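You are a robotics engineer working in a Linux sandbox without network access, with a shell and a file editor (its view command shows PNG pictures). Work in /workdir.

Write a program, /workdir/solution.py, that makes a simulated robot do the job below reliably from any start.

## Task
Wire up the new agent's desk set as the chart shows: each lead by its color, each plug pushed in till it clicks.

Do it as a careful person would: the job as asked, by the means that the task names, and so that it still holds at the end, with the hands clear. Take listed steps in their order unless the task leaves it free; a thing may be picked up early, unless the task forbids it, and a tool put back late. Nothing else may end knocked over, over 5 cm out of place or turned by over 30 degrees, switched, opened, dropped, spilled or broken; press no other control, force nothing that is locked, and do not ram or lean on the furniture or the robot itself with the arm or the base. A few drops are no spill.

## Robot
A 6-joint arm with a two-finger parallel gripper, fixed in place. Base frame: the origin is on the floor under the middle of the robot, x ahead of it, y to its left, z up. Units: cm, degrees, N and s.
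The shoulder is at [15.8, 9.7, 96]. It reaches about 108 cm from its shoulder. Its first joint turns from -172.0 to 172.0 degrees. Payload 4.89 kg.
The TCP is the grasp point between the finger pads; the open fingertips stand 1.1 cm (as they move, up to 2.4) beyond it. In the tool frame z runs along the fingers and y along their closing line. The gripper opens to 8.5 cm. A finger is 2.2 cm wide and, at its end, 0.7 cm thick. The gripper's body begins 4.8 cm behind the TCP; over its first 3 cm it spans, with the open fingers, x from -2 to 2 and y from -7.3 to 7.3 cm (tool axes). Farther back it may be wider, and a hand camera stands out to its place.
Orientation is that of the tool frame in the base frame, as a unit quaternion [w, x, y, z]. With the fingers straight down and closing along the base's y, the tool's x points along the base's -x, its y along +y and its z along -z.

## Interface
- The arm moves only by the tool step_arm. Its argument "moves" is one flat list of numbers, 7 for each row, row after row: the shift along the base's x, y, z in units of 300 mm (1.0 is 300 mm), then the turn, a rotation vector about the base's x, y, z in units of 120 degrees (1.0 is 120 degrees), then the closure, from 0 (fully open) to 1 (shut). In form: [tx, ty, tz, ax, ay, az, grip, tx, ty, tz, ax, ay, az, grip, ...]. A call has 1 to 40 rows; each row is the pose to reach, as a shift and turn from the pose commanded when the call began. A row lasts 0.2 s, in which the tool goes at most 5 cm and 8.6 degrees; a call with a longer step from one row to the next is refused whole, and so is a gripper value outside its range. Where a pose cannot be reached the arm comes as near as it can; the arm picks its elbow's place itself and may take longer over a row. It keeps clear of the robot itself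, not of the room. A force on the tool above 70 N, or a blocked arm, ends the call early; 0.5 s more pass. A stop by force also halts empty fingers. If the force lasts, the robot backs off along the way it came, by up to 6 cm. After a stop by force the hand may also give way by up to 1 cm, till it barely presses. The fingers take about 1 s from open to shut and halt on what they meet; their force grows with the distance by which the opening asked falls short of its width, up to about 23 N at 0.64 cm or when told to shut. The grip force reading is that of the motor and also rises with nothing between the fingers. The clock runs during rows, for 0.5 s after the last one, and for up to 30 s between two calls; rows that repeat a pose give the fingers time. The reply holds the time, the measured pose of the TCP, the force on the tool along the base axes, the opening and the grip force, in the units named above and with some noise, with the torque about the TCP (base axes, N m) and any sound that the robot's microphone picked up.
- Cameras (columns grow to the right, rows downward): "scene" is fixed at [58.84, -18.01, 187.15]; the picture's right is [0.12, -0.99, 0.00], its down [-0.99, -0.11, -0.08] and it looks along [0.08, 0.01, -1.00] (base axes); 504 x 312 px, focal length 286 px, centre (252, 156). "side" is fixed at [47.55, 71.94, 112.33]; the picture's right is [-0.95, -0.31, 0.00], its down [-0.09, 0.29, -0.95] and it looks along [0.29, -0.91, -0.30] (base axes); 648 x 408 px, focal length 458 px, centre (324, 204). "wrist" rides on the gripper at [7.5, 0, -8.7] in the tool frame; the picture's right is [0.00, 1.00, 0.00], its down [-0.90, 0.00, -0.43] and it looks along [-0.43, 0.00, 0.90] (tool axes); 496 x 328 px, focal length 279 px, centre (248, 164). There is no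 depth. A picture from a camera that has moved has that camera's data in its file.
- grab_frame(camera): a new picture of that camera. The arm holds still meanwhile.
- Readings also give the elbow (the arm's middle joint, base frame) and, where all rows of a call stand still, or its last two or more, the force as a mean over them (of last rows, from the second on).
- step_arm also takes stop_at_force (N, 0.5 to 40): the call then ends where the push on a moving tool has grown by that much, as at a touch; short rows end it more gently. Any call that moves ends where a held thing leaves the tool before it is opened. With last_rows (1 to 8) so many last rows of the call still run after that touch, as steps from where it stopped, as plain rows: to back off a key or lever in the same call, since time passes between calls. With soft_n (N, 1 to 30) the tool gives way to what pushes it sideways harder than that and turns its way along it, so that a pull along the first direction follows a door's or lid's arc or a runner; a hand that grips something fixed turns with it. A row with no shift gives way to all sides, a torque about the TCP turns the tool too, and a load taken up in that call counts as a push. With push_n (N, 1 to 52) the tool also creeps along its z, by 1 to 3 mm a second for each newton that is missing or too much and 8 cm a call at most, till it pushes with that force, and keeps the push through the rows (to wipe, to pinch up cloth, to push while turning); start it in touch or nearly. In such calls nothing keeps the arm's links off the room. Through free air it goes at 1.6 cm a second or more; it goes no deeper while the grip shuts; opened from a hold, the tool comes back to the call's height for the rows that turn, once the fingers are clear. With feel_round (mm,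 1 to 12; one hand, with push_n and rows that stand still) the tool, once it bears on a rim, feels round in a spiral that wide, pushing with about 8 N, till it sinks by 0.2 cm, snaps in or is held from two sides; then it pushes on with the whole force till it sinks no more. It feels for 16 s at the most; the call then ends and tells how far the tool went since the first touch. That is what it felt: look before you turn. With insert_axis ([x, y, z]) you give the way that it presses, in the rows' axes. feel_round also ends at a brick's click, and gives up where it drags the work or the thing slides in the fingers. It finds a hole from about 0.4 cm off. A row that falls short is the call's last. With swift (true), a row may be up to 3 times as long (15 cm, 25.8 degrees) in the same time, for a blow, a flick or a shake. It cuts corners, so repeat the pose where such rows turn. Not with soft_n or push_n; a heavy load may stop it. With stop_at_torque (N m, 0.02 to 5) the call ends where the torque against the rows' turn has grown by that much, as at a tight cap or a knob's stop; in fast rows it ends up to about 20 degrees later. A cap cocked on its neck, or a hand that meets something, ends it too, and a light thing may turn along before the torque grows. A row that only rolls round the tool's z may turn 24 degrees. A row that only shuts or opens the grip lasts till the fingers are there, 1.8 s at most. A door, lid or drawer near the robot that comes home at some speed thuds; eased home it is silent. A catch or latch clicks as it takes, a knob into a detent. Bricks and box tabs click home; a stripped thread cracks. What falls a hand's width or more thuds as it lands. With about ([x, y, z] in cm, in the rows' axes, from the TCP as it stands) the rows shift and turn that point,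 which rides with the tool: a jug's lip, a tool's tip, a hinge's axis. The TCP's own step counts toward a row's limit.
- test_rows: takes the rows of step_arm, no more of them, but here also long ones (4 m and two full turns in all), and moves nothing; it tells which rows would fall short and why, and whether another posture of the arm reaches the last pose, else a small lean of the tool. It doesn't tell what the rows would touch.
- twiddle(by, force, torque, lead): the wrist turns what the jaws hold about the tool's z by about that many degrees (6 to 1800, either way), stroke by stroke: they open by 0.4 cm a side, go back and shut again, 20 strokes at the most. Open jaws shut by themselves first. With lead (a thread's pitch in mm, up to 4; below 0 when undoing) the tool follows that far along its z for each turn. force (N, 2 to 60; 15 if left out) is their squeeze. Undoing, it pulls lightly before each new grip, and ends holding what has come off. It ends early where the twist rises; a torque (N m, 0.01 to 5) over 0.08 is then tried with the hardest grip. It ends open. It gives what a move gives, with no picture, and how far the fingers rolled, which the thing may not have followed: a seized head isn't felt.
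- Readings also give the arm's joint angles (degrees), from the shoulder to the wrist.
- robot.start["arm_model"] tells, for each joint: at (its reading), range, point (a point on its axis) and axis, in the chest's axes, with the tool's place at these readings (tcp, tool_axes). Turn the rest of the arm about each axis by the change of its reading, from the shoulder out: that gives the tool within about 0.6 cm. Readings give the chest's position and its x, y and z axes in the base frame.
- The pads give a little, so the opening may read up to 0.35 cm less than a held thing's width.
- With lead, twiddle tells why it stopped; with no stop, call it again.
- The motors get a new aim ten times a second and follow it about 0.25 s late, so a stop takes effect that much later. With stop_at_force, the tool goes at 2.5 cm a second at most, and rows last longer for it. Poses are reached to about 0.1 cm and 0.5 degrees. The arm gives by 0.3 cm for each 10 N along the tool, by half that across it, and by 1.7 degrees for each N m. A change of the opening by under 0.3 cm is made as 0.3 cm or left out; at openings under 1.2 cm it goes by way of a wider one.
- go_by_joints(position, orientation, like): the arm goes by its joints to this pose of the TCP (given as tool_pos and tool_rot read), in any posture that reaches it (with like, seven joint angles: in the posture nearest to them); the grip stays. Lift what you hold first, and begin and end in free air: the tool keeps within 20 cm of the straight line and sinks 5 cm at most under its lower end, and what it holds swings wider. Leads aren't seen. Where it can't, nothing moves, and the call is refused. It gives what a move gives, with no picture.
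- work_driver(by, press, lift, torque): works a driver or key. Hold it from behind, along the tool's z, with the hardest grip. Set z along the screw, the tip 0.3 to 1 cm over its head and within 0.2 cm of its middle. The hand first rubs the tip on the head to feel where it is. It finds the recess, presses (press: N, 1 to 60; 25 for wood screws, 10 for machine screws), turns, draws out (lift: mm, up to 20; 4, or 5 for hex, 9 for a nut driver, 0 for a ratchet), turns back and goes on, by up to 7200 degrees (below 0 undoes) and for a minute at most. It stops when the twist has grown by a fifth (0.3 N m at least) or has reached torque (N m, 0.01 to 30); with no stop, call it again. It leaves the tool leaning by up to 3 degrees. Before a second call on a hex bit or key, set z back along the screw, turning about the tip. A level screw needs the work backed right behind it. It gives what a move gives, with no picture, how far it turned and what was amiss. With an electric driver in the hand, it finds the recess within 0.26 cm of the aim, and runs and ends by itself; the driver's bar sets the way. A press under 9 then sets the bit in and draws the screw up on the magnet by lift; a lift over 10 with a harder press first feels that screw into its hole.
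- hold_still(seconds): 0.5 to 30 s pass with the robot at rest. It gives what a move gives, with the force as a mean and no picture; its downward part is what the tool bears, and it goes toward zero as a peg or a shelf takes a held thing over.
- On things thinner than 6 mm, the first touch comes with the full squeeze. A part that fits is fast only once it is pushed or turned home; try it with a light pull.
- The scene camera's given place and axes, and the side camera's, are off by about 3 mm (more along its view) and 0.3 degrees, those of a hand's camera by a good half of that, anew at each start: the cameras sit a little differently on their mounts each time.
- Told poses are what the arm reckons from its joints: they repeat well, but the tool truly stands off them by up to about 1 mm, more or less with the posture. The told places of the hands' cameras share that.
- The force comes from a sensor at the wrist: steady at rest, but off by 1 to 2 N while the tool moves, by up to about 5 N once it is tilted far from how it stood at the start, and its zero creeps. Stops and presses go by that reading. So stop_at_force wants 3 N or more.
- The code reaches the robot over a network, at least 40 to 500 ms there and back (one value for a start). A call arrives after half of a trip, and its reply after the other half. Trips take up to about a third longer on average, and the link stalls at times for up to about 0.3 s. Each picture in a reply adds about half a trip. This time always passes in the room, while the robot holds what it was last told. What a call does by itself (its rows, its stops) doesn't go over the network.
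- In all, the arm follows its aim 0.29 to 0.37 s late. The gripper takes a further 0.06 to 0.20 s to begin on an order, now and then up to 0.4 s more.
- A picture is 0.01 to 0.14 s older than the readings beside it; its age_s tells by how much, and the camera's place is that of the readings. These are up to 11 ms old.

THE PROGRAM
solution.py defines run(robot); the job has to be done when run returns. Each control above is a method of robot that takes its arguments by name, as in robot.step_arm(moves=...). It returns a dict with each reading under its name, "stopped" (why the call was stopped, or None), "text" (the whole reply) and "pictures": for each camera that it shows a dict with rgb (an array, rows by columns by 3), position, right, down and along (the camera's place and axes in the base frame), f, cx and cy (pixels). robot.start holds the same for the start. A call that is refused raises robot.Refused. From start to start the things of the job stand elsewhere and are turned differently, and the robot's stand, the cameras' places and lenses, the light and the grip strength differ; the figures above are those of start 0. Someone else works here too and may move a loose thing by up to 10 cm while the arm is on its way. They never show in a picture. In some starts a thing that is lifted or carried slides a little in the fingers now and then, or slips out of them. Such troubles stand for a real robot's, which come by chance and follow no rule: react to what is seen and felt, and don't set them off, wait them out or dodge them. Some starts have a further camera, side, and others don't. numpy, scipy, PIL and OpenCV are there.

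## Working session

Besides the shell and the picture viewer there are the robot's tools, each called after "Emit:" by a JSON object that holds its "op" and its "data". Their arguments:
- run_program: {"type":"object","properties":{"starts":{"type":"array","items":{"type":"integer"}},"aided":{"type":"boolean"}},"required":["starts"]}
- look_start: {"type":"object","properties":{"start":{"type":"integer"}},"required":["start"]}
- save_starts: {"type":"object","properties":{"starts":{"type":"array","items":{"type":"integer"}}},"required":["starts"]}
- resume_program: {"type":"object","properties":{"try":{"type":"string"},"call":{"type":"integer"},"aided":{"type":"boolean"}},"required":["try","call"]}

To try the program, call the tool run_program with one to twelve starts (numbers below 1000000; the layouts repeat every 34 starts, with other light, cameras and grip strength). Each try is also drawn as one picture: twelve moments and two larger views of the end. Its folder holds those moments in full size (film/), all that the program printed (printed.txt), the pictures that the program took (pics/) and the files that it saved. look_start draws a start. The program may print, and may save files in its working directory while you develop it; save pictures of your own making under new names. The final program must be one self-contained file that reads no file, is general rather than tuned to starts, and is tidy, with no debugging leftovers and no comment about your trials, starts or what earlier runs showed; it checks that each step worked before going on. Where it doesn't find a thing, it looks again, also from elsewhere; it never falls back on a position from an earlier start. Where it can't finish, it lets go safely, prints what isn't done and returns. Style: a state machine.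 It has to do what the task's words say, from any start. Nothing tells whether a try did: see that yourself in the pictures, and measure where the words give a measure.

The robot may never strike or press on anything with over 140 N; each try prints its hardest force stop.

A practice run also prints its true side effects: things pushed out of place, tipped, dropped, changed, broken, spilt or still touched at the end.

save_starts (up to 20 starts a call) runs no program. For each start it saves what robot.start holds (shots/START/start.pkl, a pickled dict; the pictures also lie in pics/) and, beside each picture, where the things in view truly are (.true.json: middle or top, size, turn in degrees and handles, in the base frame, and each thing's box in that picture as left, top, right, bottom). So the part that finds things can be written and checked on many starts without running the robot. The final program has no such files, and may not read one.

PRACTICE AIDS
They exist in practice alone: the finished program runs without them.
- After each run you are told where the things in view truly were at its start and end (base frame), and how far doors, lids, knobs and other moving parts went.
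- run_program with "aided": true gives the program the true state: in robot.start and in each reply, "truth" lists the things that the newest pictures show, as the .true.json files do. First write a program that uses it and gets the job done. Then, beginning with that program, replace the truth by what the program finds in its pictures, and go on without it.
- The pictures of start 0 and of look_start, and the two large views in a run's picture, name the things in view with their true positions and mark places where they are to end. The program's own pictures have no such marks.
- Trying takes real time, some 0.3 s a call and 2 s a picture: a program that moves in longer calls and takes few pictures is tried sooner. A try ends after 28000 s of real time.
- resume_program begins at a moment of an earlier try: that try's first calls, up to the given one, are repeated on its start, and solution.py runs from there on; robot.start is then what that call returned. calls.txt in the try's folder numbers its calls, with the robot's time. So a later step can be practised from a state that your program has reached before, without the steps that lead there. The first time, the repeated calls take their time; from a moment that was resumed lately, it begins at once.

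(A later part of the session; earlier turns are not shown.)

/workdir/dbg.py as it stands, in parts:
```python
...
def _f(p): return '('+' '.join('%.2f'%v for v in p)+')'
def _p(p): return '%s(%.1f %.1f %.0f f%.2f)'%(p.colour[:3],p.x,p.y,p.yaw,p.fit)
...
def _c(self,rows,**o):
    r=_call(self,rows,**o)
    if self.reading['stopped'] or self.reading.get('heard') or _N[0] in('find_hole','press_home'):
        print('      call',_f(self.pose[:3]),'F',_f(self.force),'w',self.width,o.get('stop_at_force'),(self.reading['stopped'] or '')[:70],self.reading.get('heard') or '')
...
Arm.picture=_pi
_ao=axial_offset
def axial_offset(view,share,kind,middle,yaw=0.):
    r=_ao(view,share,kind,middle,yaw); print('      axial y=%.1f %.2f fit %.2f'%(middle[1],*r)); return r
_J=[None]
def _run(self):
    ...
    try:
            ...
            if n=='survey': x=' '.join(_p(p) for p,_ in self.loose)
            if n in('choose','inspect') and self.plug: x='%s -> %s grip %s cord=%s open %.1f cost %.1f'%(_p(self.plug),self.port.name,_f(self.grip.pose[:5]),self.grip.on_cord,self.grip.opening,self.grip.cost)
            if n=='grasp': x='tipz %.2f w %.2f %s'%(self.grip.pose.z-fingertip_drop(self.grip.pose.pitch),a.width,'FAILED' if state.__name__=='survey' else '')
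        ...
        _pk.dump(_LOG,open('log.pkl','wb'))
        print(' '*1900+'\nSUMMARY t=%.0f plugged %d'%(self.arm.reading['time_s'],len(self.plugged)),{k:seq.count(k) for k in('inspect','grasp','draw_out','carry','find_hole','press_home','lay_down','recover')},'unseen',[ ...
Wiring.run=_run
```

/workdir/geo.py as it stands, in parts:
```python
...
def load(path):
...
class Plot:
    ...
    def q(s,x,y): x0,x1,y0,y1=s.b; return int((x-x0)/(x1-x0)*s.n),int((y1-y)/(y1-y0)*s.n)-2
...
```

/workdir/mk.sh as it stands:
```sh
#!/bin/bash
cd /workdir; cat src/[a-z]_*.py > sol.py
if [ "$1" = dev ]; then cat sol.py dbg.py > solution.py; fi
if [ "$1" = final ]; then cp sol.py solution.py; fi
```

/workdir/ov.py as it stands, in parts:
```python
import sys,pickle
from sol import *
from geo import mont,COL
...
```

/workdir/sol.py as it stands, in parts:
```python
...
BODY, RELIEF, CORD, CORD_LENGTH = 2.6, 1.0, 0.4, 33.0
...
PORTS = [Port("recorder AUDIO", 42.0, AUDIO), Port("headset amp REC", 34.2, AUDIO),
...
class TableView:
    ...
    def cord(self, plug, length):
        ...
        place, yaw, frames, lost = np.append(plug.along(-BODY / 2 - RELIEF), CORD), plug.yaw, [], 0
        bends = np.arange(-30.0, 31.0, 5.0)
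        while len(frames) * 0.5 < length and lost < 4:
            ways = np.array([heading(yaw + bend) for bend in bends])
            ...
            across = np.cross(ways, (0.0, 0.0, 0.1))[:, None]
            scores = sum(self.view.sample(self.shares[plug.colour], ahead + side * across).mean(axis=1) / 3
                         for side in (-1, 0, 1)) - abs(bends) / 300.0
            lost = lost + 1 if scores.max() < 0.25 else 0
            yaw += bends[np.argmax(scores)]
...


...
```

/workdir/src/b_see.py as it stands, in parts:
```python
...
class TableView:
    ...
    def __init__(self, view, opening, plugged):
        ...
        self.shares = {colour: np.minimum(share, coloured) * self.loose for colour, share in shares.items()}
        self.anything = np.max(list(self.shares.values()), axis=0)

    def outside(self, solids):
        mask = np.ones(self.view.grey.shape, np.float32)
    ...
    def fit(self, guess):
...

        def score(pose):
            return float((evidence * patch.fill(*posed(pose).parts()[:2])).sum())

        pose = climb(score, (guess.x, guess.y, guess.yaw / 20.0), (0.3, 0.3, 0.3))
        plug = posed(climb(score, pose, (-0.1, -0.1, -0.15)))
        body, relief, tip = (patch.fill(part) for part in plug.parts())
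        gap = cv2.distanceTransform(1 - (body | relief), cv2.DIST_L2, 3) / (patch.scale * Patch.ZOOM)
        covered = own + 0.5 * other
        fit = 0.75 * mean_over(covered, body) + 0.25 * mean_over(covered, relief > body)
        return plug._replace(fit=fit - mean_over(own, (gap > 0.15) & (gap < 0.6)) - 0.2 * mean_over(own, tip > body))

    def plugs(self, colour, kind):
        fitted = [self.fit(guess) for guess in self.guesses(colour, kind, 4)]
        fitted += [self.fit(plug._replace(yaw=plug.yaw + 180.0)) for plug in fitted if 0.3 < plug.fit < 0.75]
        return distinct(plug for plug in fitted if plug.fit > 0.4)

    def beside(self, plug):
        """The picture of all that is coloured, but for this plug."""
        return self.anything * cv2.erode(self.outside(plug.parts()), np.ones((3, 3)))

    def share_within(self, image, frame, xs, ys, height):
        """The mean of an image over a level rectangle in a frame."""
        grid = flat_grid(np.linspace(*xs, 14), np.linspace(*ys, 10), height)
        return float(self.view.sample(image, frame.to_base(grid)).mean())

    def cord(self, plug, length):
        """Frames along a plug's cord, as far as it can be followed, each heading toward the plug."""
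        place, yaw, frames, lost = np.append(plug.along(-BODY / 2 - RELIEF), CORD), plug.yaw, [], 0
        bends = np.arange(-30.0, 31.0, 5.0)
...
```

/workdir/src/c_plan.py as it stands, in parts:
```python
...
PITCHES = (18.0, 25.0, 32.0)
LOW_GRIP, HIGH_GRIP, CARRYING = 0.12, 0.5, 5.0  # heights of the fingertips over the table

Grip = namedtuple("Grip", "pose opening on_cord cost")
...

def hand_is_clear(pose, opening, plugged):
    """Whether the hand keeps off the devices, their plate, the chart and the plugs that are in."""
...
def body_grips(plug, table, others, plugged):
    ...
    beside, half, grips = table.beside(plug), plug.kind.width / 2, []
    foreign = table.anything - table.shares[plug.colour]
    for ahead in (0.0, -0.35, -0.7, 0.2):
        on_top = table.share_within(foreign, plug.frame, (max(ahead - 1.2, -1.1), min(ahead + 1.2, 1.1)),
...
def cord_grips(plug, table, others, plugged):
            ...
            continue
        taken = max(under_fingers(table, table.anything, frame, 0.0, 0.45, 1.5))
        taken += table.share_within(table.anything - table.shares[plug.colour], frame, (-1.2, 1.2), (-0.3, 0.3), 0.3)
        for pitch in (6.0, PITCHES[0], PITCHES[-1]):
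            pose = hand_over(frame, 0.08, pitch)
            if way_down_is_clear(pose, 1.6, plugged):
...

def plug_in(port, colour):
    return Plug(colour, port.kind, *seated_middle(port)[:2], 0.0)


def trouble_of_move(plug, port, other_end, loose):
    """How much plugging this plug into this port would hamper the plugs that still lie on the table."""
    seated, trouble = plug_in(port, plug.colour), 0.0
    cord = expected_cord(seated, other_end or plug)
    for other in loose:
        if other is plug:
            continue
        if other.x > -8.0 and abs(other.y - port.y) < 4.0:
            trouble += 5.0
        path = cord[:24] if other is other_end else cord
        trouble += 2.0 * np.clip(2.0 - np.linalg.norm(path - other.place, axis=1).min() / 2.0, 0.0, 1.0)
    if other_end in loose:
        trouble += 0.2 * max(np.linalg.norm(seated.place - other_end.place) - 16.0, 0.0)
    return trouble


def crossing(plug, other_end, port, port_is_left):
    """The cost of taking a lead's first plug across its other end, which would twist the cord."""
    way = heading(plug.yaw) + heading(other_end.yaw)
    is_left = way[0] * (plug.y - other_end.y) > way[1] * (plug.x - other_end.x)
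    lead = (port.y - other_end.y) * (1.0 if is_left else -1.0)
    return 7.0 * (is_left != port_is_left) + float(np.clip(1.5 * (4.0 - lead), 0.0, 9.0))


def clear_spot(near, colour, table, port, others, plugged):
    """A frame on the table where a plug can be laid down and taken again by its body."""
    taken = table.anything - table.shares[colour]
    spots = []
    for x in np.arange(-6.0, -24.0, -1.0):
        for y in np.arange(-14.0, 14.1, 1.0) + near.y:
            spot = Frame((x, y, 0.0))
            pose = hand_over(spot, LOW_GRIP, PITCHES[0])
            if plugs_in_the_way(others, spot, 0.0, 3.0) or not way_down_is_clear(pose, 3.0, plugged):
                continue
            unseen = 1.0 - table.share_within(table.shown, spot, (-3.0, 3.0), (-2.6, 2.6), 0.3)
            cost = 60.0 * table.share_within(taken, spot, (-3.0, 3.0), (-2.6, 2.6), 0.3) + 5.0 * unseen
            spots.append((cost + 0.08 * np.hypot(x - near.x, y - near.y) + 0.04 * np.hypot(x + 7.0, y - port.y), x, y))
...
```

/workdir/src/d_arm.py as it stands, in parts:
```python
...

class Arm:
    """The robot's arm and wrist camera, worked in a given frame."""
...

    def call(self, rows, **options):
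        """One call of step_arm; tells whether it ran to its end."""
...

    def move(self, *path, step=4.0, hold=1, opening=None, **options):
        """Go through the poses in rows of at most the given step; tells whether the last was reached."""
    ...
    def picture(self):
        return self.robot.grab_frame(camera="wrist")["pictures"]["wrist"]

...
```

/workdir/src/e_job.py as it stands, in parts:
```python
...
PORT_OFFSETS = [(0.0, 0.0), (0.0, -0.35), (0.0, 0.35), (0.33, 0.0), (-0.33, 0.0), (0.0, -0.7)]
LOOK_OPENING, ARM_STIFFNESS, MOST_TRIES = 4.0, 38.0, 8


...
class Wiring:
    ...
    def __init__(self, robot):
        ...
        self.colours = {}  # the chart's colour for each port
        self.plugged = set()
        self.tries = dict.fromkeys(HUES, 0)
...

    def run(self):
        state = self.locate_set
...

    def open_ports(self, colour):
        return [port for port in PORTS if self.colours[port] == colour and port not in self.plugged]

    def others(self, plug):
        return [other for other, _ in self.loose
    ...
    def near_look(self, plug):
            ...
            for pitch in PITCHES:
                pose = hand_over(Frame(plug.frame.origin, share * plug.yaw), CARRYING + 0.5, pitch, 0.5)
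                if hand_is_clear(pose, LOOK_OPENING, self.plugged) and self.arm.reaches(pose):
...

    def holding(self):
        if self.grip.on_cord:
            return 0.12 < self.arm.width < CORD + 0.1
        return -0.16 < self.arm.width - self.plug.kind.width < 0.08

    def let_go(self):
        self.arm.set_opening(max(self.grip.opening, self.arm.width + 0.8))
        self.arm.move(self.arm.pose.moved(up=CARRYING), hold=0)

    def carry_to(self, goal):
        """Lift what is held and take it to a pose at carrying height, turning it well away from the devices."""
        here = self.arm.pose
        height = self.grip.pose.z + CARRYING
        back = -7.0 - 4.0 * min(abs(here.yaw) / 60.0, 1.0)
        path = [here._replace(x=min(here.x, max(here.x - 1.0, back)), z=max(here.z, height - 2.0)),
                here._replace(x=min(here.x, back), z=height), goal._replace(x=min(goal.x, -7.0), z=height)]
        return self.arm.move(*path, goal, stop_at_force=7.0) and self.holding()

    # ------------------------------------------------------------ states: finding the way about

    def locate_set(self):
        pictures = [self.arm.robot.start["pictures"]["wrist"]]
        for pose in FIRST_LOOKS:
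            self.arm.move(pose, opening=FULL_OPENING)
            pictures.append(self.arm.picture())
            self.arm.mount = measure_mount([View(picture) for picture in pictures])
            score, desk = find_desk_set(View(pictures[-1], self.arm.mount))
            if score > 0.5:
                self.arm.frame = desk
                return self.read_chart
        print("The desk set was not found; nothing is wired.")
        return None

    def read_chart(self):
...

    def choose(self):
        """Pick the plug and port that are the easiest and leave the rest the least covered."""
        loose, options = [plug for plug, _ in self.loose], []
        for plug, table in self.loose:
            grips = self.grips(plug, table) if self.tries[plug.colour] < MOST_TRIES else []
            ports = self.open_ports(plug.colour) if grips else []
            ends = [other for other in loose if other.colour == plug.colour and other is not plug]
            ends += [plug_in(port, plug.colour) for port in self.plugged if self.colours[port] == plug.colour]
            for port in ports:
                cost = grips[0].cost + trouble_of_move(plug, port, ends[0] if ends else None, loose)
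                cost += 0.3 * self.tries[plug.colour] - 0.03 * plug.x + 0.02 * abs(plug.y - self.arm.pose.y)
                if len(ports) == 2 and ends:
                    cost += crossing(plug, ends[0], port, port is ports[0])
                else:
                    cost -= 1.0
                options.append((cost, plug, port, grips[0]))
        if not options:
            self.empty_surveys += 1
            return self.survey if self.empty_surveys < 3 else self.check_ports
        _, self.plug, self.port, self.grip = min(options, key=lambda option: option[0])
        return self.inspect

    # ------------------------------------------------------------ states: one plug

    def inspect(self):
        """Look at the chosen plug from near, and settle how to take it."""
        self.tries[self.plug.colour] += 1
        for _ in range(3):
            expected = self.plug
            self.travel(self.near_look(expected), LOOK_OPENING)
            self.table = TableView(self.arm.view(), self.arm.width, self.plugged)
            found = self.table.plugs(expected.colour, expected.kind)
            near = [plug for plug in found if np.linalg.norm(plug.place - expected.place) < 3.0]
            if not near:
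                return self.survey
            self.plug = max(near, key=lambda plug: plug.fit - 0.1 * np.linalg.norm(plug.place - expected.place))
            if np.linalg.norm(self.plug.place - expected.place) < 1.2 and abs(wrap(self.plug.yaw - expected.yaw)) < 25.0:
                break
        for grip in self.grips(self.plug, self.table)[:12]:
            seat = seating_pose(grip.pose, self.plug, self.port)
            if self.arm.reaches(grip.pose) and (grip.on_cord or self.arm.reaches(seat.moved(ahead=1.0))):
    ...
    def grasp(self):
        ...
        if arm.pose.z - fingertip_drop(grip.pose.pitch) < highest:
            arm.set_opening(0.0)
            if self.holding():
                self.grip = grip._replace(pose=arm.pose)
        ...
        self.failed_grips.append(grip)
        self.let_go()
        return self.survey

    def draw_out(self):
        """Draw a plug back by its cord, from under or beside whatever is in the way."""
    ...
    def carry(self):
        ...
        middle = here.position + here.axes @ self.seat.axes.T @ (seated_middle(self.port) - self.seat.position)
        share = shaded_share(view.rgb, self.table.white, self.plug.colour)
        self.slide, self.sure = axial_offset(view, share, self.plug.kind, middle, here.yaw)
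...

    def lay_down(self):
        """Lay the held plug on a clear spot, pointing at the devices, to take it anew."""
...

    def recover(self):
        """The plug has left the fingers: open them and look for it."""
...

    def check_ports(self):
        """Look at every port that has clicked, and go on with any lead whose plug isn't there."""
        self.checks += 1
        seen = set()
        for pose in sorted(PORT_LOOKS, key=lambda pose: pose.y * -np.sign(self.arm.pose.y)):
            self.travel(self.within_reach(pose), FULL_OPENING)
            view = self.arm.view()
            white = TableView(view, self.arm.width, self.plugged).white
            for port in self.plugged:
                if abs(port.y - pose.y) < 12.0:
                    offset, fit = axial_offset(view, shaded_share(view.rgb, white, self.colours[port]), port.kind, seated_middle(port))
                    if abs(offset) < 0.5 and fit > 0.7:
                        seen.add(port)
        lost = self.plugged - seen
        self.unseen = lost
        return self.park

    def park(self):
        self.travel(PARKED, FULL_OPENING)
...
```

View /workdir/v/a.png

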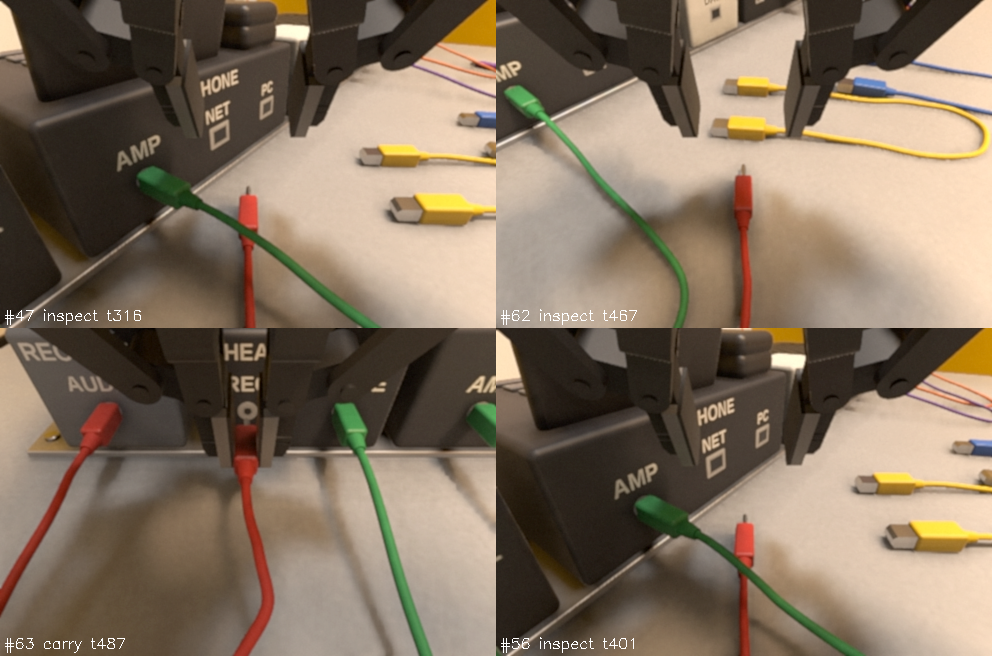

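```bash
cd /workdir && cp -r src src_008 && python - <<'E'
import re
def sub(f,a,b):
    s=open(f).read(); assert s.count(a)==1,(f,a,s.count(a)); open(f,'w').write(s.replace(a,b))
def between(f,a,b,new):
    s=open(f).read(); i=s.index(a); j=s.index(b,i) if b else len(s); open(f,'w').write(s[:i]+new+s[j:])
B='src/b_see.py'
sub(B,'''        self.anything = np.max(list(self.shares.values()), axis=0)
''','''        self.anything = np.max(list(self.shares.values()), axis=0)
        self.clutter = (self.anything > 0.7).astype(np.float32)
''')
between(B,'        def score(pose):\n            return float((evidence','    def share_within','''        def score(pose):
            body, relief, tip = posed(pose).parts()
            solid = patch.fill(body, relief)
            return float((evidence * solid).sum() + 0.7 * (own * (patch.fill(tip) > solid)).sum())  # metal mirrors colour

        pose = climb(score, (guess.x, guess.y, guess.yaw / 20.0), (0.3, 0.3, 0.3))
        plug = posed(climb(score, pose, (-0.1, -0.1, -0.15)))
        body, relief, tip = (patch.fill(part) for part in plug.parts())
        gap = cv2.distanceTransform(1 - (body | relief | tip), cv2.DIST_L2, 3) / (patch.scale * Patch.ZOOM)
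        covered = own + 0.5 * other
        fit = 0.75 * mean_over(covered, body) + 0.25 * mean_over(covered, relief > body)
        fit -= mean_over(own, (gap > 0.15) & (gap < 0.6)) + 0.1 * mean_over(own, tip > body)
        return plug._replace(fit=fit - 0.25 * (1.0 - len(self.cord(plug, 3.0)) / 6.0))

    def plugs(self, colour, kind):
        fitted = [self.fit(guess) for guess in self.guesses(colour, kind, 4)]
        fitted += [self.fit(plug._replace(yaw=plug.yaw + 180.0)) for plug in fitted if 0.15 < plug.fit < 0.75]
        return distinct(plug for plug in fitted if plug.fit > 0.4)

    def beside(self, plug):
        """The picture of all that is coloured, but for this plug."""
        return self.clutter * cv2.erode(self.outside(plug.parts()), np.ones((3, 3)))

    def foreign(self, colour):
        """The picture of all that has another colour than this."""
        return self.clutter * (self.shares[colour] < 0.3)

''')
between(B,'def axial_offset',None,'''def rear_offset(view, colour, white, kind, middle, yaw=0.0):
    """How far a level plug's rear stands ahead and to the left of where it is expected, and how well it fits."""
    frame = Frame(middle, yaw)
    patch = Patch(view, frame.origin, 3.5)
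    own, (body, relief, _) = patch.cut(shaded_share(view.rgb, white, colour)), plug_parts(kind)
    window = patch.fill(frame.to_base(box_corners(-BODY / 2 - RELIEF, -0.6, kind.width + 0.6, kind.height)))
    parts = body, relief, box_corners(-5.0, 0.0, CORD, 0.0)

    def error(offset):
        return mean_over(abs(own - patch.fill(*(frame.to_base(part + (*offset, 0.0)) for part in parts))), window)

    ahead = left = 0.0
    for _ in range(2):
        left = min(np.arange(-0.8, 0.81, 0.04), key=lambda left: error((ahead, left)))
        ahead = min(np.arange(-1.2, 1.21, 0.04), key=lambda ahead: error((ahead, left)))
    return float(ahead), float(left), 1.0 - error((ahead, left))
''')
C='src/c_plan.py'
sub(C,'''LOW_GRIP, HIGH_GRIP, CARRYING = 0.12, 0.5, 5.0  # heights of the fingertips over the table
''','''SKIMMING, LOW_GRIP, HIGH_GRIP, CARRYING = 0.08, 0.12, 0.5, 6.0  # heights of the fingertips over the table
BEHIND_LOOPS = -19.3  # a plug that lies farther from the devices is clear of the cords that are plugged in
''')
sub(C,'''    foreign = table.anything - table.shares[plug.colour]
''','''    foreign = table.foreign(plug.colour)
''')
sub(C,'''under_fingers(table, table.anything, frame, 0.0, 0.45, 1.5))
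        taken += table.share_within(table.anything - table.shares[plug.colour], frame,''','''under_fingers(table, table.clutter, frame, 0.0, 0.45, 1.5))
        taken += table.share_within(table.foreign(plug.colour), frame,''')
sub(C,'pose = hand_over(frame, 0.08, pitch)','pose = hand_over(frame, SKIMMING, pitch)')
sub(C,'''    taken = table.anything - table.shares[colour]
    spots = []''','''    taken, spots = table.foreign(colour), []''')
sub(C,'''def hand_is_clear''','''def pose_at_port(port):
    """The hand's pose at which the fingers cover both sides of a plug that sits home in a port."""
    return hand_over(Frame(seated_middle(port)), -port.kind.height / 2 - 0.35, PITCHES[0], -0.15)


def hand_is_clear''')
between(C,'def plug_in(','def clear_spot','''def plug_in(port, colour):
    return Plug(colour, port.kind, *seated_middle(port)[:2], 0.0)


def lies_in_loop(plugs, ports):
    """Whether a loose lead lies where the cord between two ports hangs."""
    loop = expected_cord(*(plug_in(port, None) for port in ports))
    outline = np.vstack([(0.0, ports[0].y), loop, (0.0, ports[1].y)]).astype(np.float32)
    points = [plug.place for plug in plugs] + list(expected_cord(*plugs))
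    return any(cv2.pointPolygonTest(outline, (float(x), float(y)), True) > -3.0 for x, y in points)


def next_move(ends, ports):
    """The sighting and port to begin with, so that the lead's two ends never cross, which would twist the cord."""
    if len(ends) == 1:
        return ends[0], min(ports, key=lambda port: abs(port.y - ends[0].plug.y))
    first, second = (end.plug for end in ends)
    way = heading(first.yaw) + heading(second.yaw) + (0.3, 0.0, 0.0)
    left, right = ends if way[0] * (first.y - second.y) > way[1] * (first.x - second.x) else ends[::-1]
    if ports[0].y - right.plug.y > left.plug.y - ports[1].y:
        return left, ports[0]
    return right, ports[1]


def share_covered(plug, table):
    """How much of a cord's breadth another cord hides, at the worst place."""
    foreign = table.foreign(plug.colour)
    return max([table.share_within(foreign, frame, (-0.25, 0.25), (-0.1, 0.1), CORD)
                for frame in [plug.frame] + table.cord(plug, 16.0)])


def way_through_loop(ends):
    """Frames midway between a lead's two legs, from where the shut fingers fit in to near the loop's bottom."""
    legs = []
    for plug, table in ends:
        frames = [Frame((*plug.along(-BODY / 2 - RELIEF), 0.0), plug.yaw)] + table.cord(plug, 14.0)
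        frames += [Frame(frames[-1].to_base((-0.5 * k, 0.0, 0.0)), frames[-1].yaw) for k in range(1, 30 - len(frames))]
        legs.append(np.array([frame.origin for frame in frames]))
    middle, gaps = np.mean(legs, axis=0), np.linalg.norm(legs[0] - legs[1], axis=1)
    ahead = middle[0] - middle[-1]
    frames = [Frame(point, float(np.clip(np.degrees(np.arctan2(ahead[1], ahead[0])), -45.0, 45.0))) for point in middle]
    costs = [30.0 * max(table.share_within(table.clutter, frame, (-1.6, 1.6), (-1.2, 1.2), 0.3) for _, table in ends)
             + max(4.0 - gap, 0.0) - 0.02 * number for number, (frame, gap) in enumerate(zip(frames[:23], gaps))]
    return frames[int(np.argmin(costs))::3] if min(costs) < 2.0 else []


''')
D='src/d_arm.py'
between(D,'    def call(','    def move(','''    def note(self, reply):
        """Keep what the microphone picked up, with the place along the desk at which the hand was."""
        self.sounds += [Sound(word, self.pose.y) for word in str(reply.get("heard") or "").replace(",", " ").split()]
        return reply

    def call(self, rows, **options):
        """One call of step_arm; tells whether it ran to its end."""
        self.reading = self.note(self.robot.step_arm(moves=rows, **options))
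        return not self.reading["stopped"]

    def rest(self):
        """Stand still for a moment, for a steady reading of the force."""
        self.call(self.rows(self.pose, [self.pose] * 2))

''')
sub(D,'''self.robot.grab_frame(camera="wrist")["pictures"]''','''self.note(self.robot.grab_frame(camera="wrist"))["pictures"]''')
sub(D,'class Arm:','''Sound = namedtuple("Sound", "word y")


class Arm:''')
J='src/e_job.py'
sub(J,'''LOOK_OPENING, ARM_STIFFNESS, MOST_TRIES = 4.0, 38.0, 8
''','''LOOK_OPENING, ARM_STIFFNESS, DRAWN_BACK = 4.0, 38.0, -36.0
MOST_TRIES, MOST_PULLS, MOST_REGRIPS = 10, 2, 2
''')
between(J,'        self.plugged = set()','    def run(self)','''        self.plugged = {}  # for each port whose plug is in, how many sounds had been heard by then
        self.checked = set()
        self.tries, self.pulls = dict.fromkeys(HUES, 0), dict.fromkeys(HUES, 0)
        self.regrips = dict.fromkeys(PORTS, 0)
        self.loose, self.failed_grips, self.lead = [], [], []
        self.plug = self.port = self.table = self.grip = self.seat = None
        self.offsets, self.slide, self.free_force, self.sounds_before = [], 0.0, 0.0, 0
        self.empty_surveys = 0

''')
between(J,'    def open_ports','    def others','''    def ports_of(self, colour):
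        return [port for port in PORTS if self.colours[port] == colour]

    def open_ports(self, colour):
        return [port for port in self.ports_of(colour) if port not in self.plugged]

''')
sub(J,'hand_over(Frame(plug.frame.origin, share * plug.yaw), CARRYING + 0.5, pitch, 0.5)','hand_over(Frame(plug.frame.origin, share * plug.yaw), CARRYING - 0.5, pitch, 0.5)')
between(J,'    def holding(self)','    # ------------------------------------------------------------ states: finding','''    def holding(self):
        if self.grip.on_cord:
            return 0.12 < self.arm.width < CORD + 0.1
        return -0.16 < self.arm.width - self.port.kind.width < 0.08

    def let_go(self):
        self.arm.set_opening(max(self.grip.opening, self.arm.width + 0.8))
        self.arm.move(self.arm.pose.moved(up=CARRYING), hold=0)

    def carry_to(self, goal):
        """Back what is held out from under any cord, lift it and take it to a pose, turning it clear of the devices."""
        here = self.arm.pose
        height = self.grip.pose.z + CARRYING
        backed = here.moved(ahead=-2.0, up=0.7)
        path = [backed] if here.z < height - 4.0 and hand_is_clear(backed, 2.0, self.plugged) else [here]
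        here, back = path[0], -7.0 - 4.0 * min(abs(here.yaw) / 60.0, 1.0)
        path += [here._replace(x=min(here.x, max(here.x - 1.0, back)), z=max(here.z, height - 2.0)),
                 here._replace(x=min(here.x, back), z=height), goal._replace(x=min(goal.x, -7.0), z=height)]
        self.checked.clear()
        return self.arm.move(*path, goal, stop_at_force=7.0) and self.holding()

    def clicked(self):
        """Whether the plug in hand has clicked, and not come free again since."""
        words = [sound.word for sound in self.arm.sounds[self.sounds_before:] if sound.word in ("snap", "click", "pop")]
        return bool(words) and words[-1] != "pop"

    def push(self):
        """The force with which the hand pushes the plug now."""
        if self.arm.reading["stopped"]:
            self.arm.rest()
        return self.free_force - self.arm.force[0]

''')
between(J,'    def choose(self)','    # ------------------------------------------------------------ states: one plug','''    def choose(self):
        """Finish the lead that is begun, else begin the one whose cord will hang over the fewest others."""
        leads = {colour: [seen for seen in self.loose if seen.plug.colour == colour] for colour in HUES}
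        movable = {colour: [plug for plug, _ in ends] for colour, ends in leads.items() if len(ends) == 2
                   and self.pulls[colour] < MOST_PULLS and max(plug.x for plug, _ in ends) > BEHIND_LOOPS}
        options = []
        for colour, ends in leads.items():
            ports = self.open_ports(colour)
            if not ends or self.tries[colour] >= MOST_TRIES:
                continue
            (plug, table), port = next_move(ends, ports)
            grips, in_way = self.grips(plug, table), []
            if len(ports) == 2:
                in_way = [other for other in movable if other != colour and lies_in_loop(movable[other], ports)]
            if colour in movable and (not grips or grips[0].on_cord or any(
                    lies_in_loop(movable[colour], self.ports_of(done)) for done in HUES if not self.open_ports(done))):
                in_way.insert(0, colour)
            if not grips and not in_way:
                continue
            cost = 20.0 * (len(ends) < len(ports)) - 30.0 * (len(ports) == 1) + 0.5 * self.tries[colour]
            cost += (grips[0].cost if grips else 0.0) + 3.0 * max(share_covered(*end) for end in ends)
            cost += sum(5.0 + 0.1 * movable[other][0].x + 0.1 * abs(movable[other][0].y - self.ports_of(other)[0].y)
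                        for other in in_way)
            options.append((cost + 0.02 * abs(plug.y - self.arm.pose.y), plug, port, in_way))
        if not options:
            self.empty_surveys += 1
            return self.survey if self.empty_surveys < 3 else self.check_ports
        _, self.plug, self.port, in_way = min(options, key=lambda option: option[0])
        if in_way:
            self.lead = leads[in_way[0]]
            return self.make_room
        return self.inspect

    def make_room(self):
        """Draw a loose lead away from the devices, with the shut fingers as a hook in its loop."""
        self.pulls[self.lead[0].plug.colour] += 1
        path = [hand_over(frame, SKIMMING, 2.0) for frame in way_through_loop(self.lead)]
        if not path or not way_down_is_clear(path[0], 0.0, self.plugged):
            return self.choose
        ends = (path[-1]._replace(x=x, yaw=0.0) for x in np.arange(DRAWN_BACK, path[-1].x, 1.5))
        end = next((pose for pose in ends if self.arm.reaches(pose)), path[-1])
        self.travel(path[0].moved(up=CARRYING), 0.0)
        self.lower(path[0])
        if self.arm.pose.z < path[0].z + 0.15:
            self.arm.move(*path[1:], end, stop_at_force=7.0)
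        self.arm.move(self.arm.pose.moved(ahead=0.6, up=0.8), self.arm.pose.moved(ahead=0.6, up=CARRYING), hold=0)
        return self.survey

''')
sub(J,'''            self.plug = max(near, key=lambda plug: plug.fit - 0.1 * np.linalg.norm(plug.place - expected.place))
''','''            self.plug = max(near, key=lambda plug: plug.fit - 0.1 * np.linalg.norm(plug.place - expected.place))
''')
sub(J,'''            arm.set_opening(0.0)
            if self.holding():''','''            arm.set_opening(0.0)
            if self.holding() and arm.pose.z - fingertip_drop(grip.pose.pitch) < highest:''')
between(J,'''        share = shaded_share(view.rgb, self.table.white''','    def lay_down','''        self.slide, _, _ = rear_offset(view, self.plug.colour, self.table.white, self.port.kind, middle, here.yaw)
        if not arrived or abs(self.slide) > 0.7:
            return self.lay_down
        self.offsets, self.regrips[self.port] = list(PORT_OFFSETS), 0
        return self.find_hole

    def find_hole(self):
        """Enter the port gently; where the tip meets the rim, draw back and try a little aside."""
        arm = self.arm
        touch = self.seat.moved(ahead=SEATED_GAP - self.port.kind.tip)
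        while self.offsets:
            start = touch.moved(-0.5 - max(self.slide, 0.0), *self.offsets.pop(0))
            for _ in range(2):
                if np.abs(arm.pose.position - start.position).max() > 0.09:
                    arm.move(start, stop_at_force=8.0)
            self.free_force, self.sounds_before = arm.force[0], len(arm.sounds)
            went_in = arm.move(arm.pose._replace(x=touch.x + 0.7), step=0.13, hold=2, stop_at_force=13.0)
            if not self.holding():
                return self.recover
            if went_in or self.clicked() or arm.pose.x - touch.x > 0.2:
                return self.press_home
            arm.move(arm.pose._replace(x=start.x), hold=0)
        return self.lay_down

    def press_home(self):
        """Push harder by steps till the plug clicks."""
        arm, was_home = self.arm, self.port in self.plugged
        for force in (17.0, 22.0) + (28.0, 33.0)[:0 if was_home else self.regrips[self.port]]:
            if self.clicked():
                break
            more = max(force - self.push(), 2.0)
            way = max(self.seat.x - arm.pose.x, 0.0) + more / ARM_STIFFNESS
            arm.move(arm.pose.moved(ahead=way), step=0.13, hold=2, stop_at_force=more + 2.0)
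        excess = self.push() - 4.0
        if excess > 1.0:
            arm.move(arm.pose.moved(ahead=-excess / ARM_STIFFNESS), hold=0)
        if self.clicked() or was_home:
            return self.release
        self.slide = arm.pose.x - self.seat.x
        if self.regrips[self.port] < MOST_REGRIPS and self.slide > 0.35 - self.port.kind.tip:
            return self.regrip
        arm.move(arm.pose._replace(x=self.seat.x - self.port.kind.tip - 0.5), step=0.15, stop_at_force=25.0)
        if not self.holding():
            return self.recover
        return self.lay_down if self.regrips[self.port] else self.find_hole

    def regrip(self):
        """Take a plug anew where it stands in its port, squarely and by the whole of its sides."""
        arm, opening = self.arm, self.port.kind.width + 1.3
        self.regrips[self.port] += 1
        self.seat = pose_at_port(self.port)
        pose = self.seat.moved(ahead=float(np.clip(self.slide, -0.9, 0.0)))
        arm.set_opening(opening)
        arm.move(pose, step=0.5, stop_at_force=5.0)
        self.free_force = arm.force[0]
        arm.set_opening(0.0)
        self.plug = plug_in(self.port, self.colours[self.port])
        self.grip = Grip(hand_over(self.plug.frame, LOW_GRIP + 0.35, pose.pitch, -0.15), opening, False, 0.0)
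        if self.holding():
            return self.press_home
        self.plugged.pop(self.port, None)
        return self.recover

    def release(self):
        self.arm.set_opening(self.port.kind.width + 1.1)
        self.arm.move(self.arm.pose.moved(ahead=-0.4, up=2.0), self.arm.pose.moved(ahead=-3.0, up=5.0), hold=0)
        if self.clicked() or self.port in self.plugged and self.sounds_before == len(self.arm.sounds):
            self.plugged[self.port] = len(self.arm.sounds)
        else:
            self.plugged[self.port] = self.sounds_before
        self.loose = [seen for seen in self.loose if seen.plug in self.others(self.plug)]
        self.tries[self.plug.colour] = 0
        return self.survey

''')
between(J,'''        self.let_go()
        self.loose = [seen''','    def recover','''        self.let_go()
        return self.survey

''')
between(J,'    def check_ports','    def park','''    def check_ports(self):
        """Look at each plug from near, and press home again any that a cord may have tugged."""
        arm = self.arm
        while unchecked := [port for port in self.plugged if port not in self.checked]:
            self.port = port = min(unchecked, key=lambda port: port.y * -np.sign(unchecked[0].y + 0.1))
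            arm.move(pose_at_port(port).moved(ahead=-0.5, up=4.0), opening=LOOK_OPENING)
            view = arm.view()
            white = TableView(view, arm.width, self.plugged).white
            self.slide, left, fit = rear_offset(view, self.colours[port], white, port.kind, seated_middle(port))
            popped = any(word == "pop" and abs(y - port.y) < 30.0 for word, y in arm.sounds[self.plugged[port]:])
            if (popped or self.slide < -0.15 or abs(left) > 0.15 or fit < 0.8) and self.regrips[port] <= MOST_REGRIPS:
                self.sounds_before = len(arm.sounds)
                return self.regrip
            self.checked.add(port)
        return self.park

''')
s=open('dbg.py').read()
s=s[:s.index('_ao=axial_offset')]+'''_ao=rear_offset
def rear_offset(view,colour,white,kind,middle,yaw=0.):
    r=_ao(view,colour,white,kind,middle,yaw); print('      rear y=%.1f %.2f %.2f fit %.2f'%(middle[1],*r)); return r
'''+s[s.index('_J=[None]'):]
s=s.replace("""            if n in('choose','inspect') and self.plug:""","""            if n=='choose' and self.plug: x='%s -> %s then %s'%(_p(self.plug),self.port.name,state.__name__)
            if n=='make_room': x=' '.join(_p(p) for p,_ in self.lead)+' end '+_f(a.pose[:2])+' '+state.__name__
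            if n=='inspect' and state.__name__!='grasp': x=_p(self.plug)+' NOT TAKEN'
            elif n=='inspect':""")
s=s.replace("for k in('inspect','grasp','draw_out','carry','find_hole','press_home','lay_down','recover')},'unseen',[p.name for p in getattr(self,'unseen',[])])","for k in('make_room','inspect','grasp','draw_out','carry','find_hole','regrip','lay_down','recover') if k in seq},[s.word for s in self.arm.sounds if s.word!='snap'])")
s=s.replace("_N[0] in('find_hole','press_home')","_N[0] in('find_hole','press_home','regrip')")
open('dbg.py','w').write(s)
E
sed -i 's/^from sol import \*/from sol import */' t3.py; ./mk.sh dev; python t3.py 2>&1 | tail -32 | cut -c1-170; python ov.py 008_start1 67 77 78 99
```

```text
1 ['red', 'red', 'green', 'green', 'blue', 'yellow', 'blue', 'yellow', 'purple', 'orange', 'purple', 'orange'] True
  0.5s r0.84 r0.82 y0.79 y0.62 g0.83 g0.82
  0.7s r0.82 r0.81 o0.86 o0.83 y0.90 y0.87 g0.81 g0.79 b0.86 b0.83
  0.7s o0.85 o0.85 y0.73(0.1 0.1 5) b0.86 b0.79(0.0 0.2 6) p0.85 p0.77
8 ['red', 'red', 'green', 'green', 'blue', 'yellow', 'blue', 'yellow', 'purple', 'orange', 'purple', 'orange'] True
  0.4s r0.86 r0.59 g0.91 g0.90
  0.9s r0.90 r0.90 o0.80 y0.90 y0.89 g0.85 g0.53 b0.90 b0.87
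  0.7s o0.92 o0.91 y0.84 y0.82 b0.86 b0.86 p0.86(0.3 -0.1 -1) p0.85
15 ['red', 'red', 'green', 'green', 'blue', 'yellow', 'blue', 'yellow', 'purple', 'orange', 'purple', 'orange'] True
  0.6s r0.90 r0.86 y0.78 g0.89 g0.87
  0.8s r0.83 r0.82 o0.83 y0.90 y0.82 g0.80 b0.85 b0.85
  0.7s o0.90 o0.88 y0.82 b0.88 b0.85 p0.90 p0.90
20 ['red', 'red', 'green', 'green', 'blue', 'yellow', 'blue', 'yellow', 'purple', 'orange', 'purple', 'orange'] True
  0.4s r0.87 r0.87(-0.0 -0.3 0) g0.92 g0.90
  0.8s r0.92 r0.91 y0.87 y0.83 g0.79 b0.79 b0.65
  1.1s r0.58 o0.89 o0.87 y0.85 y0.83 b0.78 b0.66 p0.68 p0.62
24 ['red', 'red', 'green', 'green', 'blue', 'yellow', 'blue', 'yellow', 'purple', 'orange', 'purple', 'orange'] True
  0.7s r0.89 r0.87 y0.86 y0.77(0.2 -0.2 -5) g0.78(0.1 0.3 1) g0.61(0.2 0.2 2) b0.85 b0.73
  0.9s r0.86 r0.42 o0.87 y0.84 y0.46 b0.90 b0.90 p0.84
  0.6s o0.87 o0.51 b0.85 p0.90 p0.89
31 ['red', 'red', 'green', 'green', 'blue', 'yellow', 'blue', 'yellow', 'purple', 'orange', 'purple', 'orange'] True
  0.6s r0.83 r0.82 y0.81 y0.79 g0.83 g0.81
  0.8s r0.85 r0.84 o0.81 y0.89 y0.86 g0.81 g0.81 b0.87 b0.87
  0.7s o0.87 o0.85 y0.80(0.1 0.3 5) b0.82(0.1 0.3 4) b0.81(0.2 0.3 5) p0.84 p0.74
[ 0.07343393  0.02292006 -0.02726486] [0.10738918 0.09415024 1.46737567]
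67 yel(-10.1 6.2 33 f0.88) yel(-13.2 11.3 33 f0.82)
77 yel(-13.3 10.4 59 f0.76) blu(-19.0 -0.4 19 f0.61)
78 yel(-12.9 11.0 59 f0.87)
99 yel(-16.0 6.3 39 f0.58)
```

```bash
cd /workdir && cat > ed.py <<'E'
def sub(f,a,b):
    s=open(f).read(); assert s.count(a)==1,(f,a,s.count(a)); open(f,'w').write(s.replace(a,b))
def between(f,a,b,new):
    s=open(f).read(); i=s.index(a); j=s.index(b,i) if b else len(s); open(f,'w').write(s[:i]+new+s[j:])
A,B,C,D,J=['src/%s.py'%n for n in('a_model','b_see','c_plan','d_arm','e_job')]
E
python - <<'E'
from ed import *
between(J,'    def release(self)','''        self.loose = [seen for seen''','''    def release(self):
        self.plugged[self.port] = len(self.arm.sounds)
        self.arm.set_opening(self.port.kind.width + 1.1)
        self.arm.move(self.arm.pose.moved(ahead=-0.4, up=2.0), self.arm.pose.moved(ahead=-3.0, up=5.0), hold=0)
''')
sub(J,'key=lambda port: port.y * -np.sign(unchecked[0].y + 0.1))','key=lambda port: abs(port.y - arm.pose.y))')
sub(J,'self.port.kind.width + 1.3\n','self.port.kind.width + 2.0\n')
sub(J,'LOW_GRIP + 0.35, pose.pitch','LOW_GRIP, pose.pitch')
sub(J,'self.slide > 0.35 - self.port.kind.tip','self.slide > 0.55 - self.port.kind.tip')
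sub(J,'''            cost += sum(5.0 + 0.1 * movable[other][0].x + 0.1 * abs(movable[other][0].y - self.ports_of(other)[0].y)
                        for other in in_way)
''','''            cost += sum(trouble_of_pull(movable[other], self.ports_of(other)) for other in in_way)
''')
sub(C,'def next_move','''def trouble_of_pull(plugs, ports):
    """The cost of drawing a lead back: by how far it has to go, and how far from its ports it then lies."""
    x, y = np.mean([plug.place for plug in plugs], axis=0)
    return 5.0 + 0.1 * x + 0.1 * abs(y - np.mean([port.y for port in ports]))


def next_move''')
E
./mk.sh dev; python -m pyflakes sol.py 2>&1 | head; cat > t7.py <<'E'
from sol import *
from geo import pickle,mont
from t3 import KIND
import sys
O={1:(76.6,-25.53),8:(71.6,-35.53),15:(76.6,-30.53),20:(71.6,-35.53),24:(81.6,-15.53),31:(76.6,-25.53)}
class R:
    start=dict(tool_rot=[0,0,1,0],tool_pos=[0,0,20])
for s,o in O.items():
    L=[l['pic'] for l in pickle.load(open(f'runs/006_start{s}/log.pkl','rb'))]
    m=measure_mount([View(p) for p in L[:2]]); D=Frame(o+(74.03,),0); S=[]
    for p in L[2:5]:
        tv=TableView(View(p,m,D),8.5,[]); S+=[Sighting(q,tv) for c in HUES for q in tv.plugs(c,KIND[c])]
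    print(s,[(q.colour,round(q.x),round(q.y)) for q,_ in S if q.colour=='red' and q.y<0])
    w=Wiring(R()); w.colours=dict(zip(PORTS,read_chart(View(L[1],m,D)))); w.loose=best_sightings(S,dict.fromkeys(HUES,2))
    n=w.choose(); print('  ',n.__name__,w.plug.colour,w.port.name,w.lead and w.lead[0].plug.colour)
    for c in HUES:
        e=[x for x in w.loose if x.plug.colour==c]; f=way_through_loop(e)
        print('    ',c,np.round([x.plug[2:5] for x in e]).astype(int).tolist(),[np.round(q.origin[:2],1).tolist() for q in f[:1]+f[-1:]],'cov %.2f'%max(share_covered(*x) for x in e),[o[:3] for o in HUES if o!=c and lies_in_loop([x.plug for x in e],w.ports_of(o))])
E
python t7.py
```

```text
python3.13: No module named pyflakes
1 []
   inspect yellow computer LAN []
     red [[-4, 22, 1], [-4, 16, 0]] [[-15.7, 19.0], [-20.1, 19.3]] cov 0.38 ['gre', 'blu']
     orange [[-13, -17, -28], [-10, -11, -29]] [[-19.3, -9.5], [-24.6, -6.8]] cov 0.70 ['pur']
     yellow [[-13, 11, 33], [-10, 6, 32]] [[-23.4, 2.3], [-26.1, 1.1]] cov 0.00 ['blu']
     green [[-5, 32, 19], [-3, 26, 17]] [[-16.4, 24.4], [-19.2, 23.3]] cov 0.00 ['red']
     blue [[-18, 0, 20], [-16, -6, 21]] [[-29.6, -8.0], [-32.3, -9.3]] cov 0.00 []
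     purple [[-18, -33, 33], [-21, -28, 34]] [[-30.4, -37.6], [-32.9, -39.3]] cov 0.00 ['ora']
8 []
   make_room blue phone NET yellow
     red [[-13, 17, -31], [-10, 22, -31]] [[-22.9, 26.8], [-25.4, 28.5]] cov 0.00 ['gre']
     orange [[-10, -16, -24], [-7, -11, -25]] [[-20.6, -7.7], [-23.3, -6.5]] cov 0.00 ['yel', 'pur']
     yellow [[-5, 13, -5], [-6, 8, -8]] [[-18.5, 12.0], [-21.5, 12.1]] cov 0.00 ['blu']
     green [[-7, 44, -5], [-8, 38, -6]] [[-20.7, 41.9], [-23.6, 42.2]] cov 0.00 ['red']
     blue [[-6, 0, -35], [-9, -4, -30]] [[-18.9, 5.3], [-21.4, 6.8]] cov 0.00 ['yel']
     purple [[-3, -30, -6], [-3, -36, -5]] [[-16.4, -31.6], [-19.4, -31.5]] cov 0.00 ['ora']
15 []
   make_room blue phone NET yellow
     red [[-7, 28, -40], [-3, 33, -39]] [[-17.2, 31.1], [-20.1, 31.5]] cov 0.27 ['gre']
     orange [[-14, -14, 28], [-11, -19, 27]] [[-24.1, -22.8], [-26.8, -23.9]] cov 0.11 ['pur']
     yellow [[-12, 11, -15], [-14, 6, -15]] [[-25.8, 12.1], [-28.7, 12.8]] cov 0.00 ['blu']
     green [[-12, 41, 7], [-11, 35, 7]] [[-24.3, 36.7], [-27.3, 36.5]] cov 0.00 ['red']
     blue [[-13, -9, 24], [-15, -3, 25]] [[-26.4, -11.2], [-29.3, -12.1]] cov 0.00 ['yel']
     purple [[-3, -25, -31], [-6, -30, -31]] [[-17.2, -26.7], [-20.1, -26.8]] cov 0.01 ['ora']
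20 []
   make_room orange reader USB purple
     red [[-7, 17, 8], [-8, 23, 8]] [[-20.9, 17.5], [-23.8, 16.8]] cov 0.00 ['gre', 'blu']
     orange [[-7, -22, 10], [-6, -28, 12]] [[-12.8, -23.0], [-20.0, -18.4]] cov 0.00 ['pur']
     yellow [[-5, 7, 6], [-4, 1, 9]] [[-17.8, 4.2], [-20.8, 4.2]] cov 0.00 ['blu']
     green [[-9, 41, -31], [-6, 46, -31]] [[-18.9, 50.4], [-21.5, 52.0]] cov 0.00 ['red']
     blue [[-15, -6, 9], [-16, 0, 9]] [[-29.0, -4.8], [-32.0, -5.2]] cov 0.00 ['yel']
     purple [[-17, -19, -3], [-17, -25, -2]] [[-30.2, -21.0], [-33.2, -20.9]] cov 0.00 ['ora']
24 []
   make_room yellow computer LAN blue
     red [[-7, 23, -11], [-6, 29, -9]] [[-19.3, 28.0], [-22.2, 28.6]] cov 0.00 ['gre']
     orange [[-6, -15, 5], [-5, -21, 7]] [[-18.6, -19.2], [-21.5, -19.7]] cov 0.00 ['pur']
     yellow [[-8, 16, 17], [-6, 10, 13]] [[-19.8, 9.1], [-22.5, 8.0]] cov 0.00 ['blu']
     green [[-8, 38, -31], [-4, 43, -30]] [[-17.1, 48.1], [-19.6, 49.7]] cov 0.00 ['red']
     blue [[-15, -4, 22], [-17, 2, 22]] [[-28.0, -6.1], [-30.7, -7.4]] cov 0.00 ['yel']
     purple [[-9, -33, -13], [-11, -39, -13]] [[-23.0, -33.0], [-25.9, -32.4]] cov 0.00 ['ora']
31 []
   inspect red recorder AUDIO []
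     red [[-5, 17, 14], [-6, 23, 14]] [[-18.4, 16.4], [-21.3, 15.7]] cov 1.00 ['gre', 'blu']
     orange [[-9, -19, 2], [-9, -25, 0]] [[-22.6, -21.7], [-25.6, -21.6]] cov 0.45 ['pur']
     yellow [[-5, 6, -6], [-5, 12, -3]] [[-18.1, 10.0], [-21.1, 9.9]] cov 0.91 ['blu']
     green [[-19, 29, 9], [-18, 23, 9]] [[-31.6, 23.3], [-34.6, 22.7]] cov 0.00 []
     blue [[-13, 1, -5], [-14, -5, -7]] [[-26.9, -0.0], [-29.8, 0.5]] cov 0.00 ['yel']
     purple [[-18, -32, 31], [-21, -26, 31]] [[-30.7, -36.0], [-33.3, -37.5]] cov 0.00 ['ora']
```

```bash
cd /workdir && python - <<'E'
from ed import *
between(B,'    def foreign(self','    def share_within','''    def alike(self, colour):
        """The picture of a colour and of those that a thin cord of it may be taken for."""
        return np.max([share for other, share in self.shares.items() if abs(HUES[other] - HUES[colour]) < 30.0], axis=0)

    def foreign(self, colour):
        """The picture of all that surely has another colour than this."""
        return self.clutter * (self.alike(colour) < 0.3)

''')
sub(B,'''        bends = np.arange(-30.0, 31.0, 5.0)
''','''        bends, own = np.arange(-30.0, 31.0, 5.0), np.maximum(self.shares[plug.colour], 0.8 * self.alike(plug.colour))
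''')
sub(B,'''            scores = sum(self.view.sample(self.shares[plug.colour], ahead + side * across).mean(axis=1) / 3
                         for side in (-1, 0, 1)) - abs(bends) / 300.0
''','''            scores = sum(self.view.sample(own, ahead + side * across).mean(axis=1) / 3 for side in (-1, 0, 1))
            scores -= abs(bends) / 300.0
''')
E
./mk.sh dev; python t7.py | grep -v "cov 0.00"
```

```text
1 []
   inspect yellow computer LAN []
     red [[-4, 22, 1], [-4, 16, 0]] [[-15.7, 19.0], [-20.1, 19.3]] cov 0.39 ['gre', 'blu']
     orange [[-13, -17, -28], [-10, -11, -29]] [[-19.3, -9.5], [-24.6, -6.8]] cov 0.70 ['pur']
8 []
   make_room blue phone NET yellow
15 []
   make_room blue phone NET yellow
     purple [[-3, -25, -31], [-6, -30, -31]] [[-17.2, -26.7], [-20.1, -26.8]] cov 0.01 ['ora']
20 []
   make_room orange reader USB purple
24 []
   make_room yellow computer LAN blue
31 []
   inspect red recorder AUDIO []
     red [[-5, 17, 14], [-6, 23, 14]] [[-18.4, 16.4], [-21.3, 15.8]] cov 0.99 ['gre', 'blu']
```

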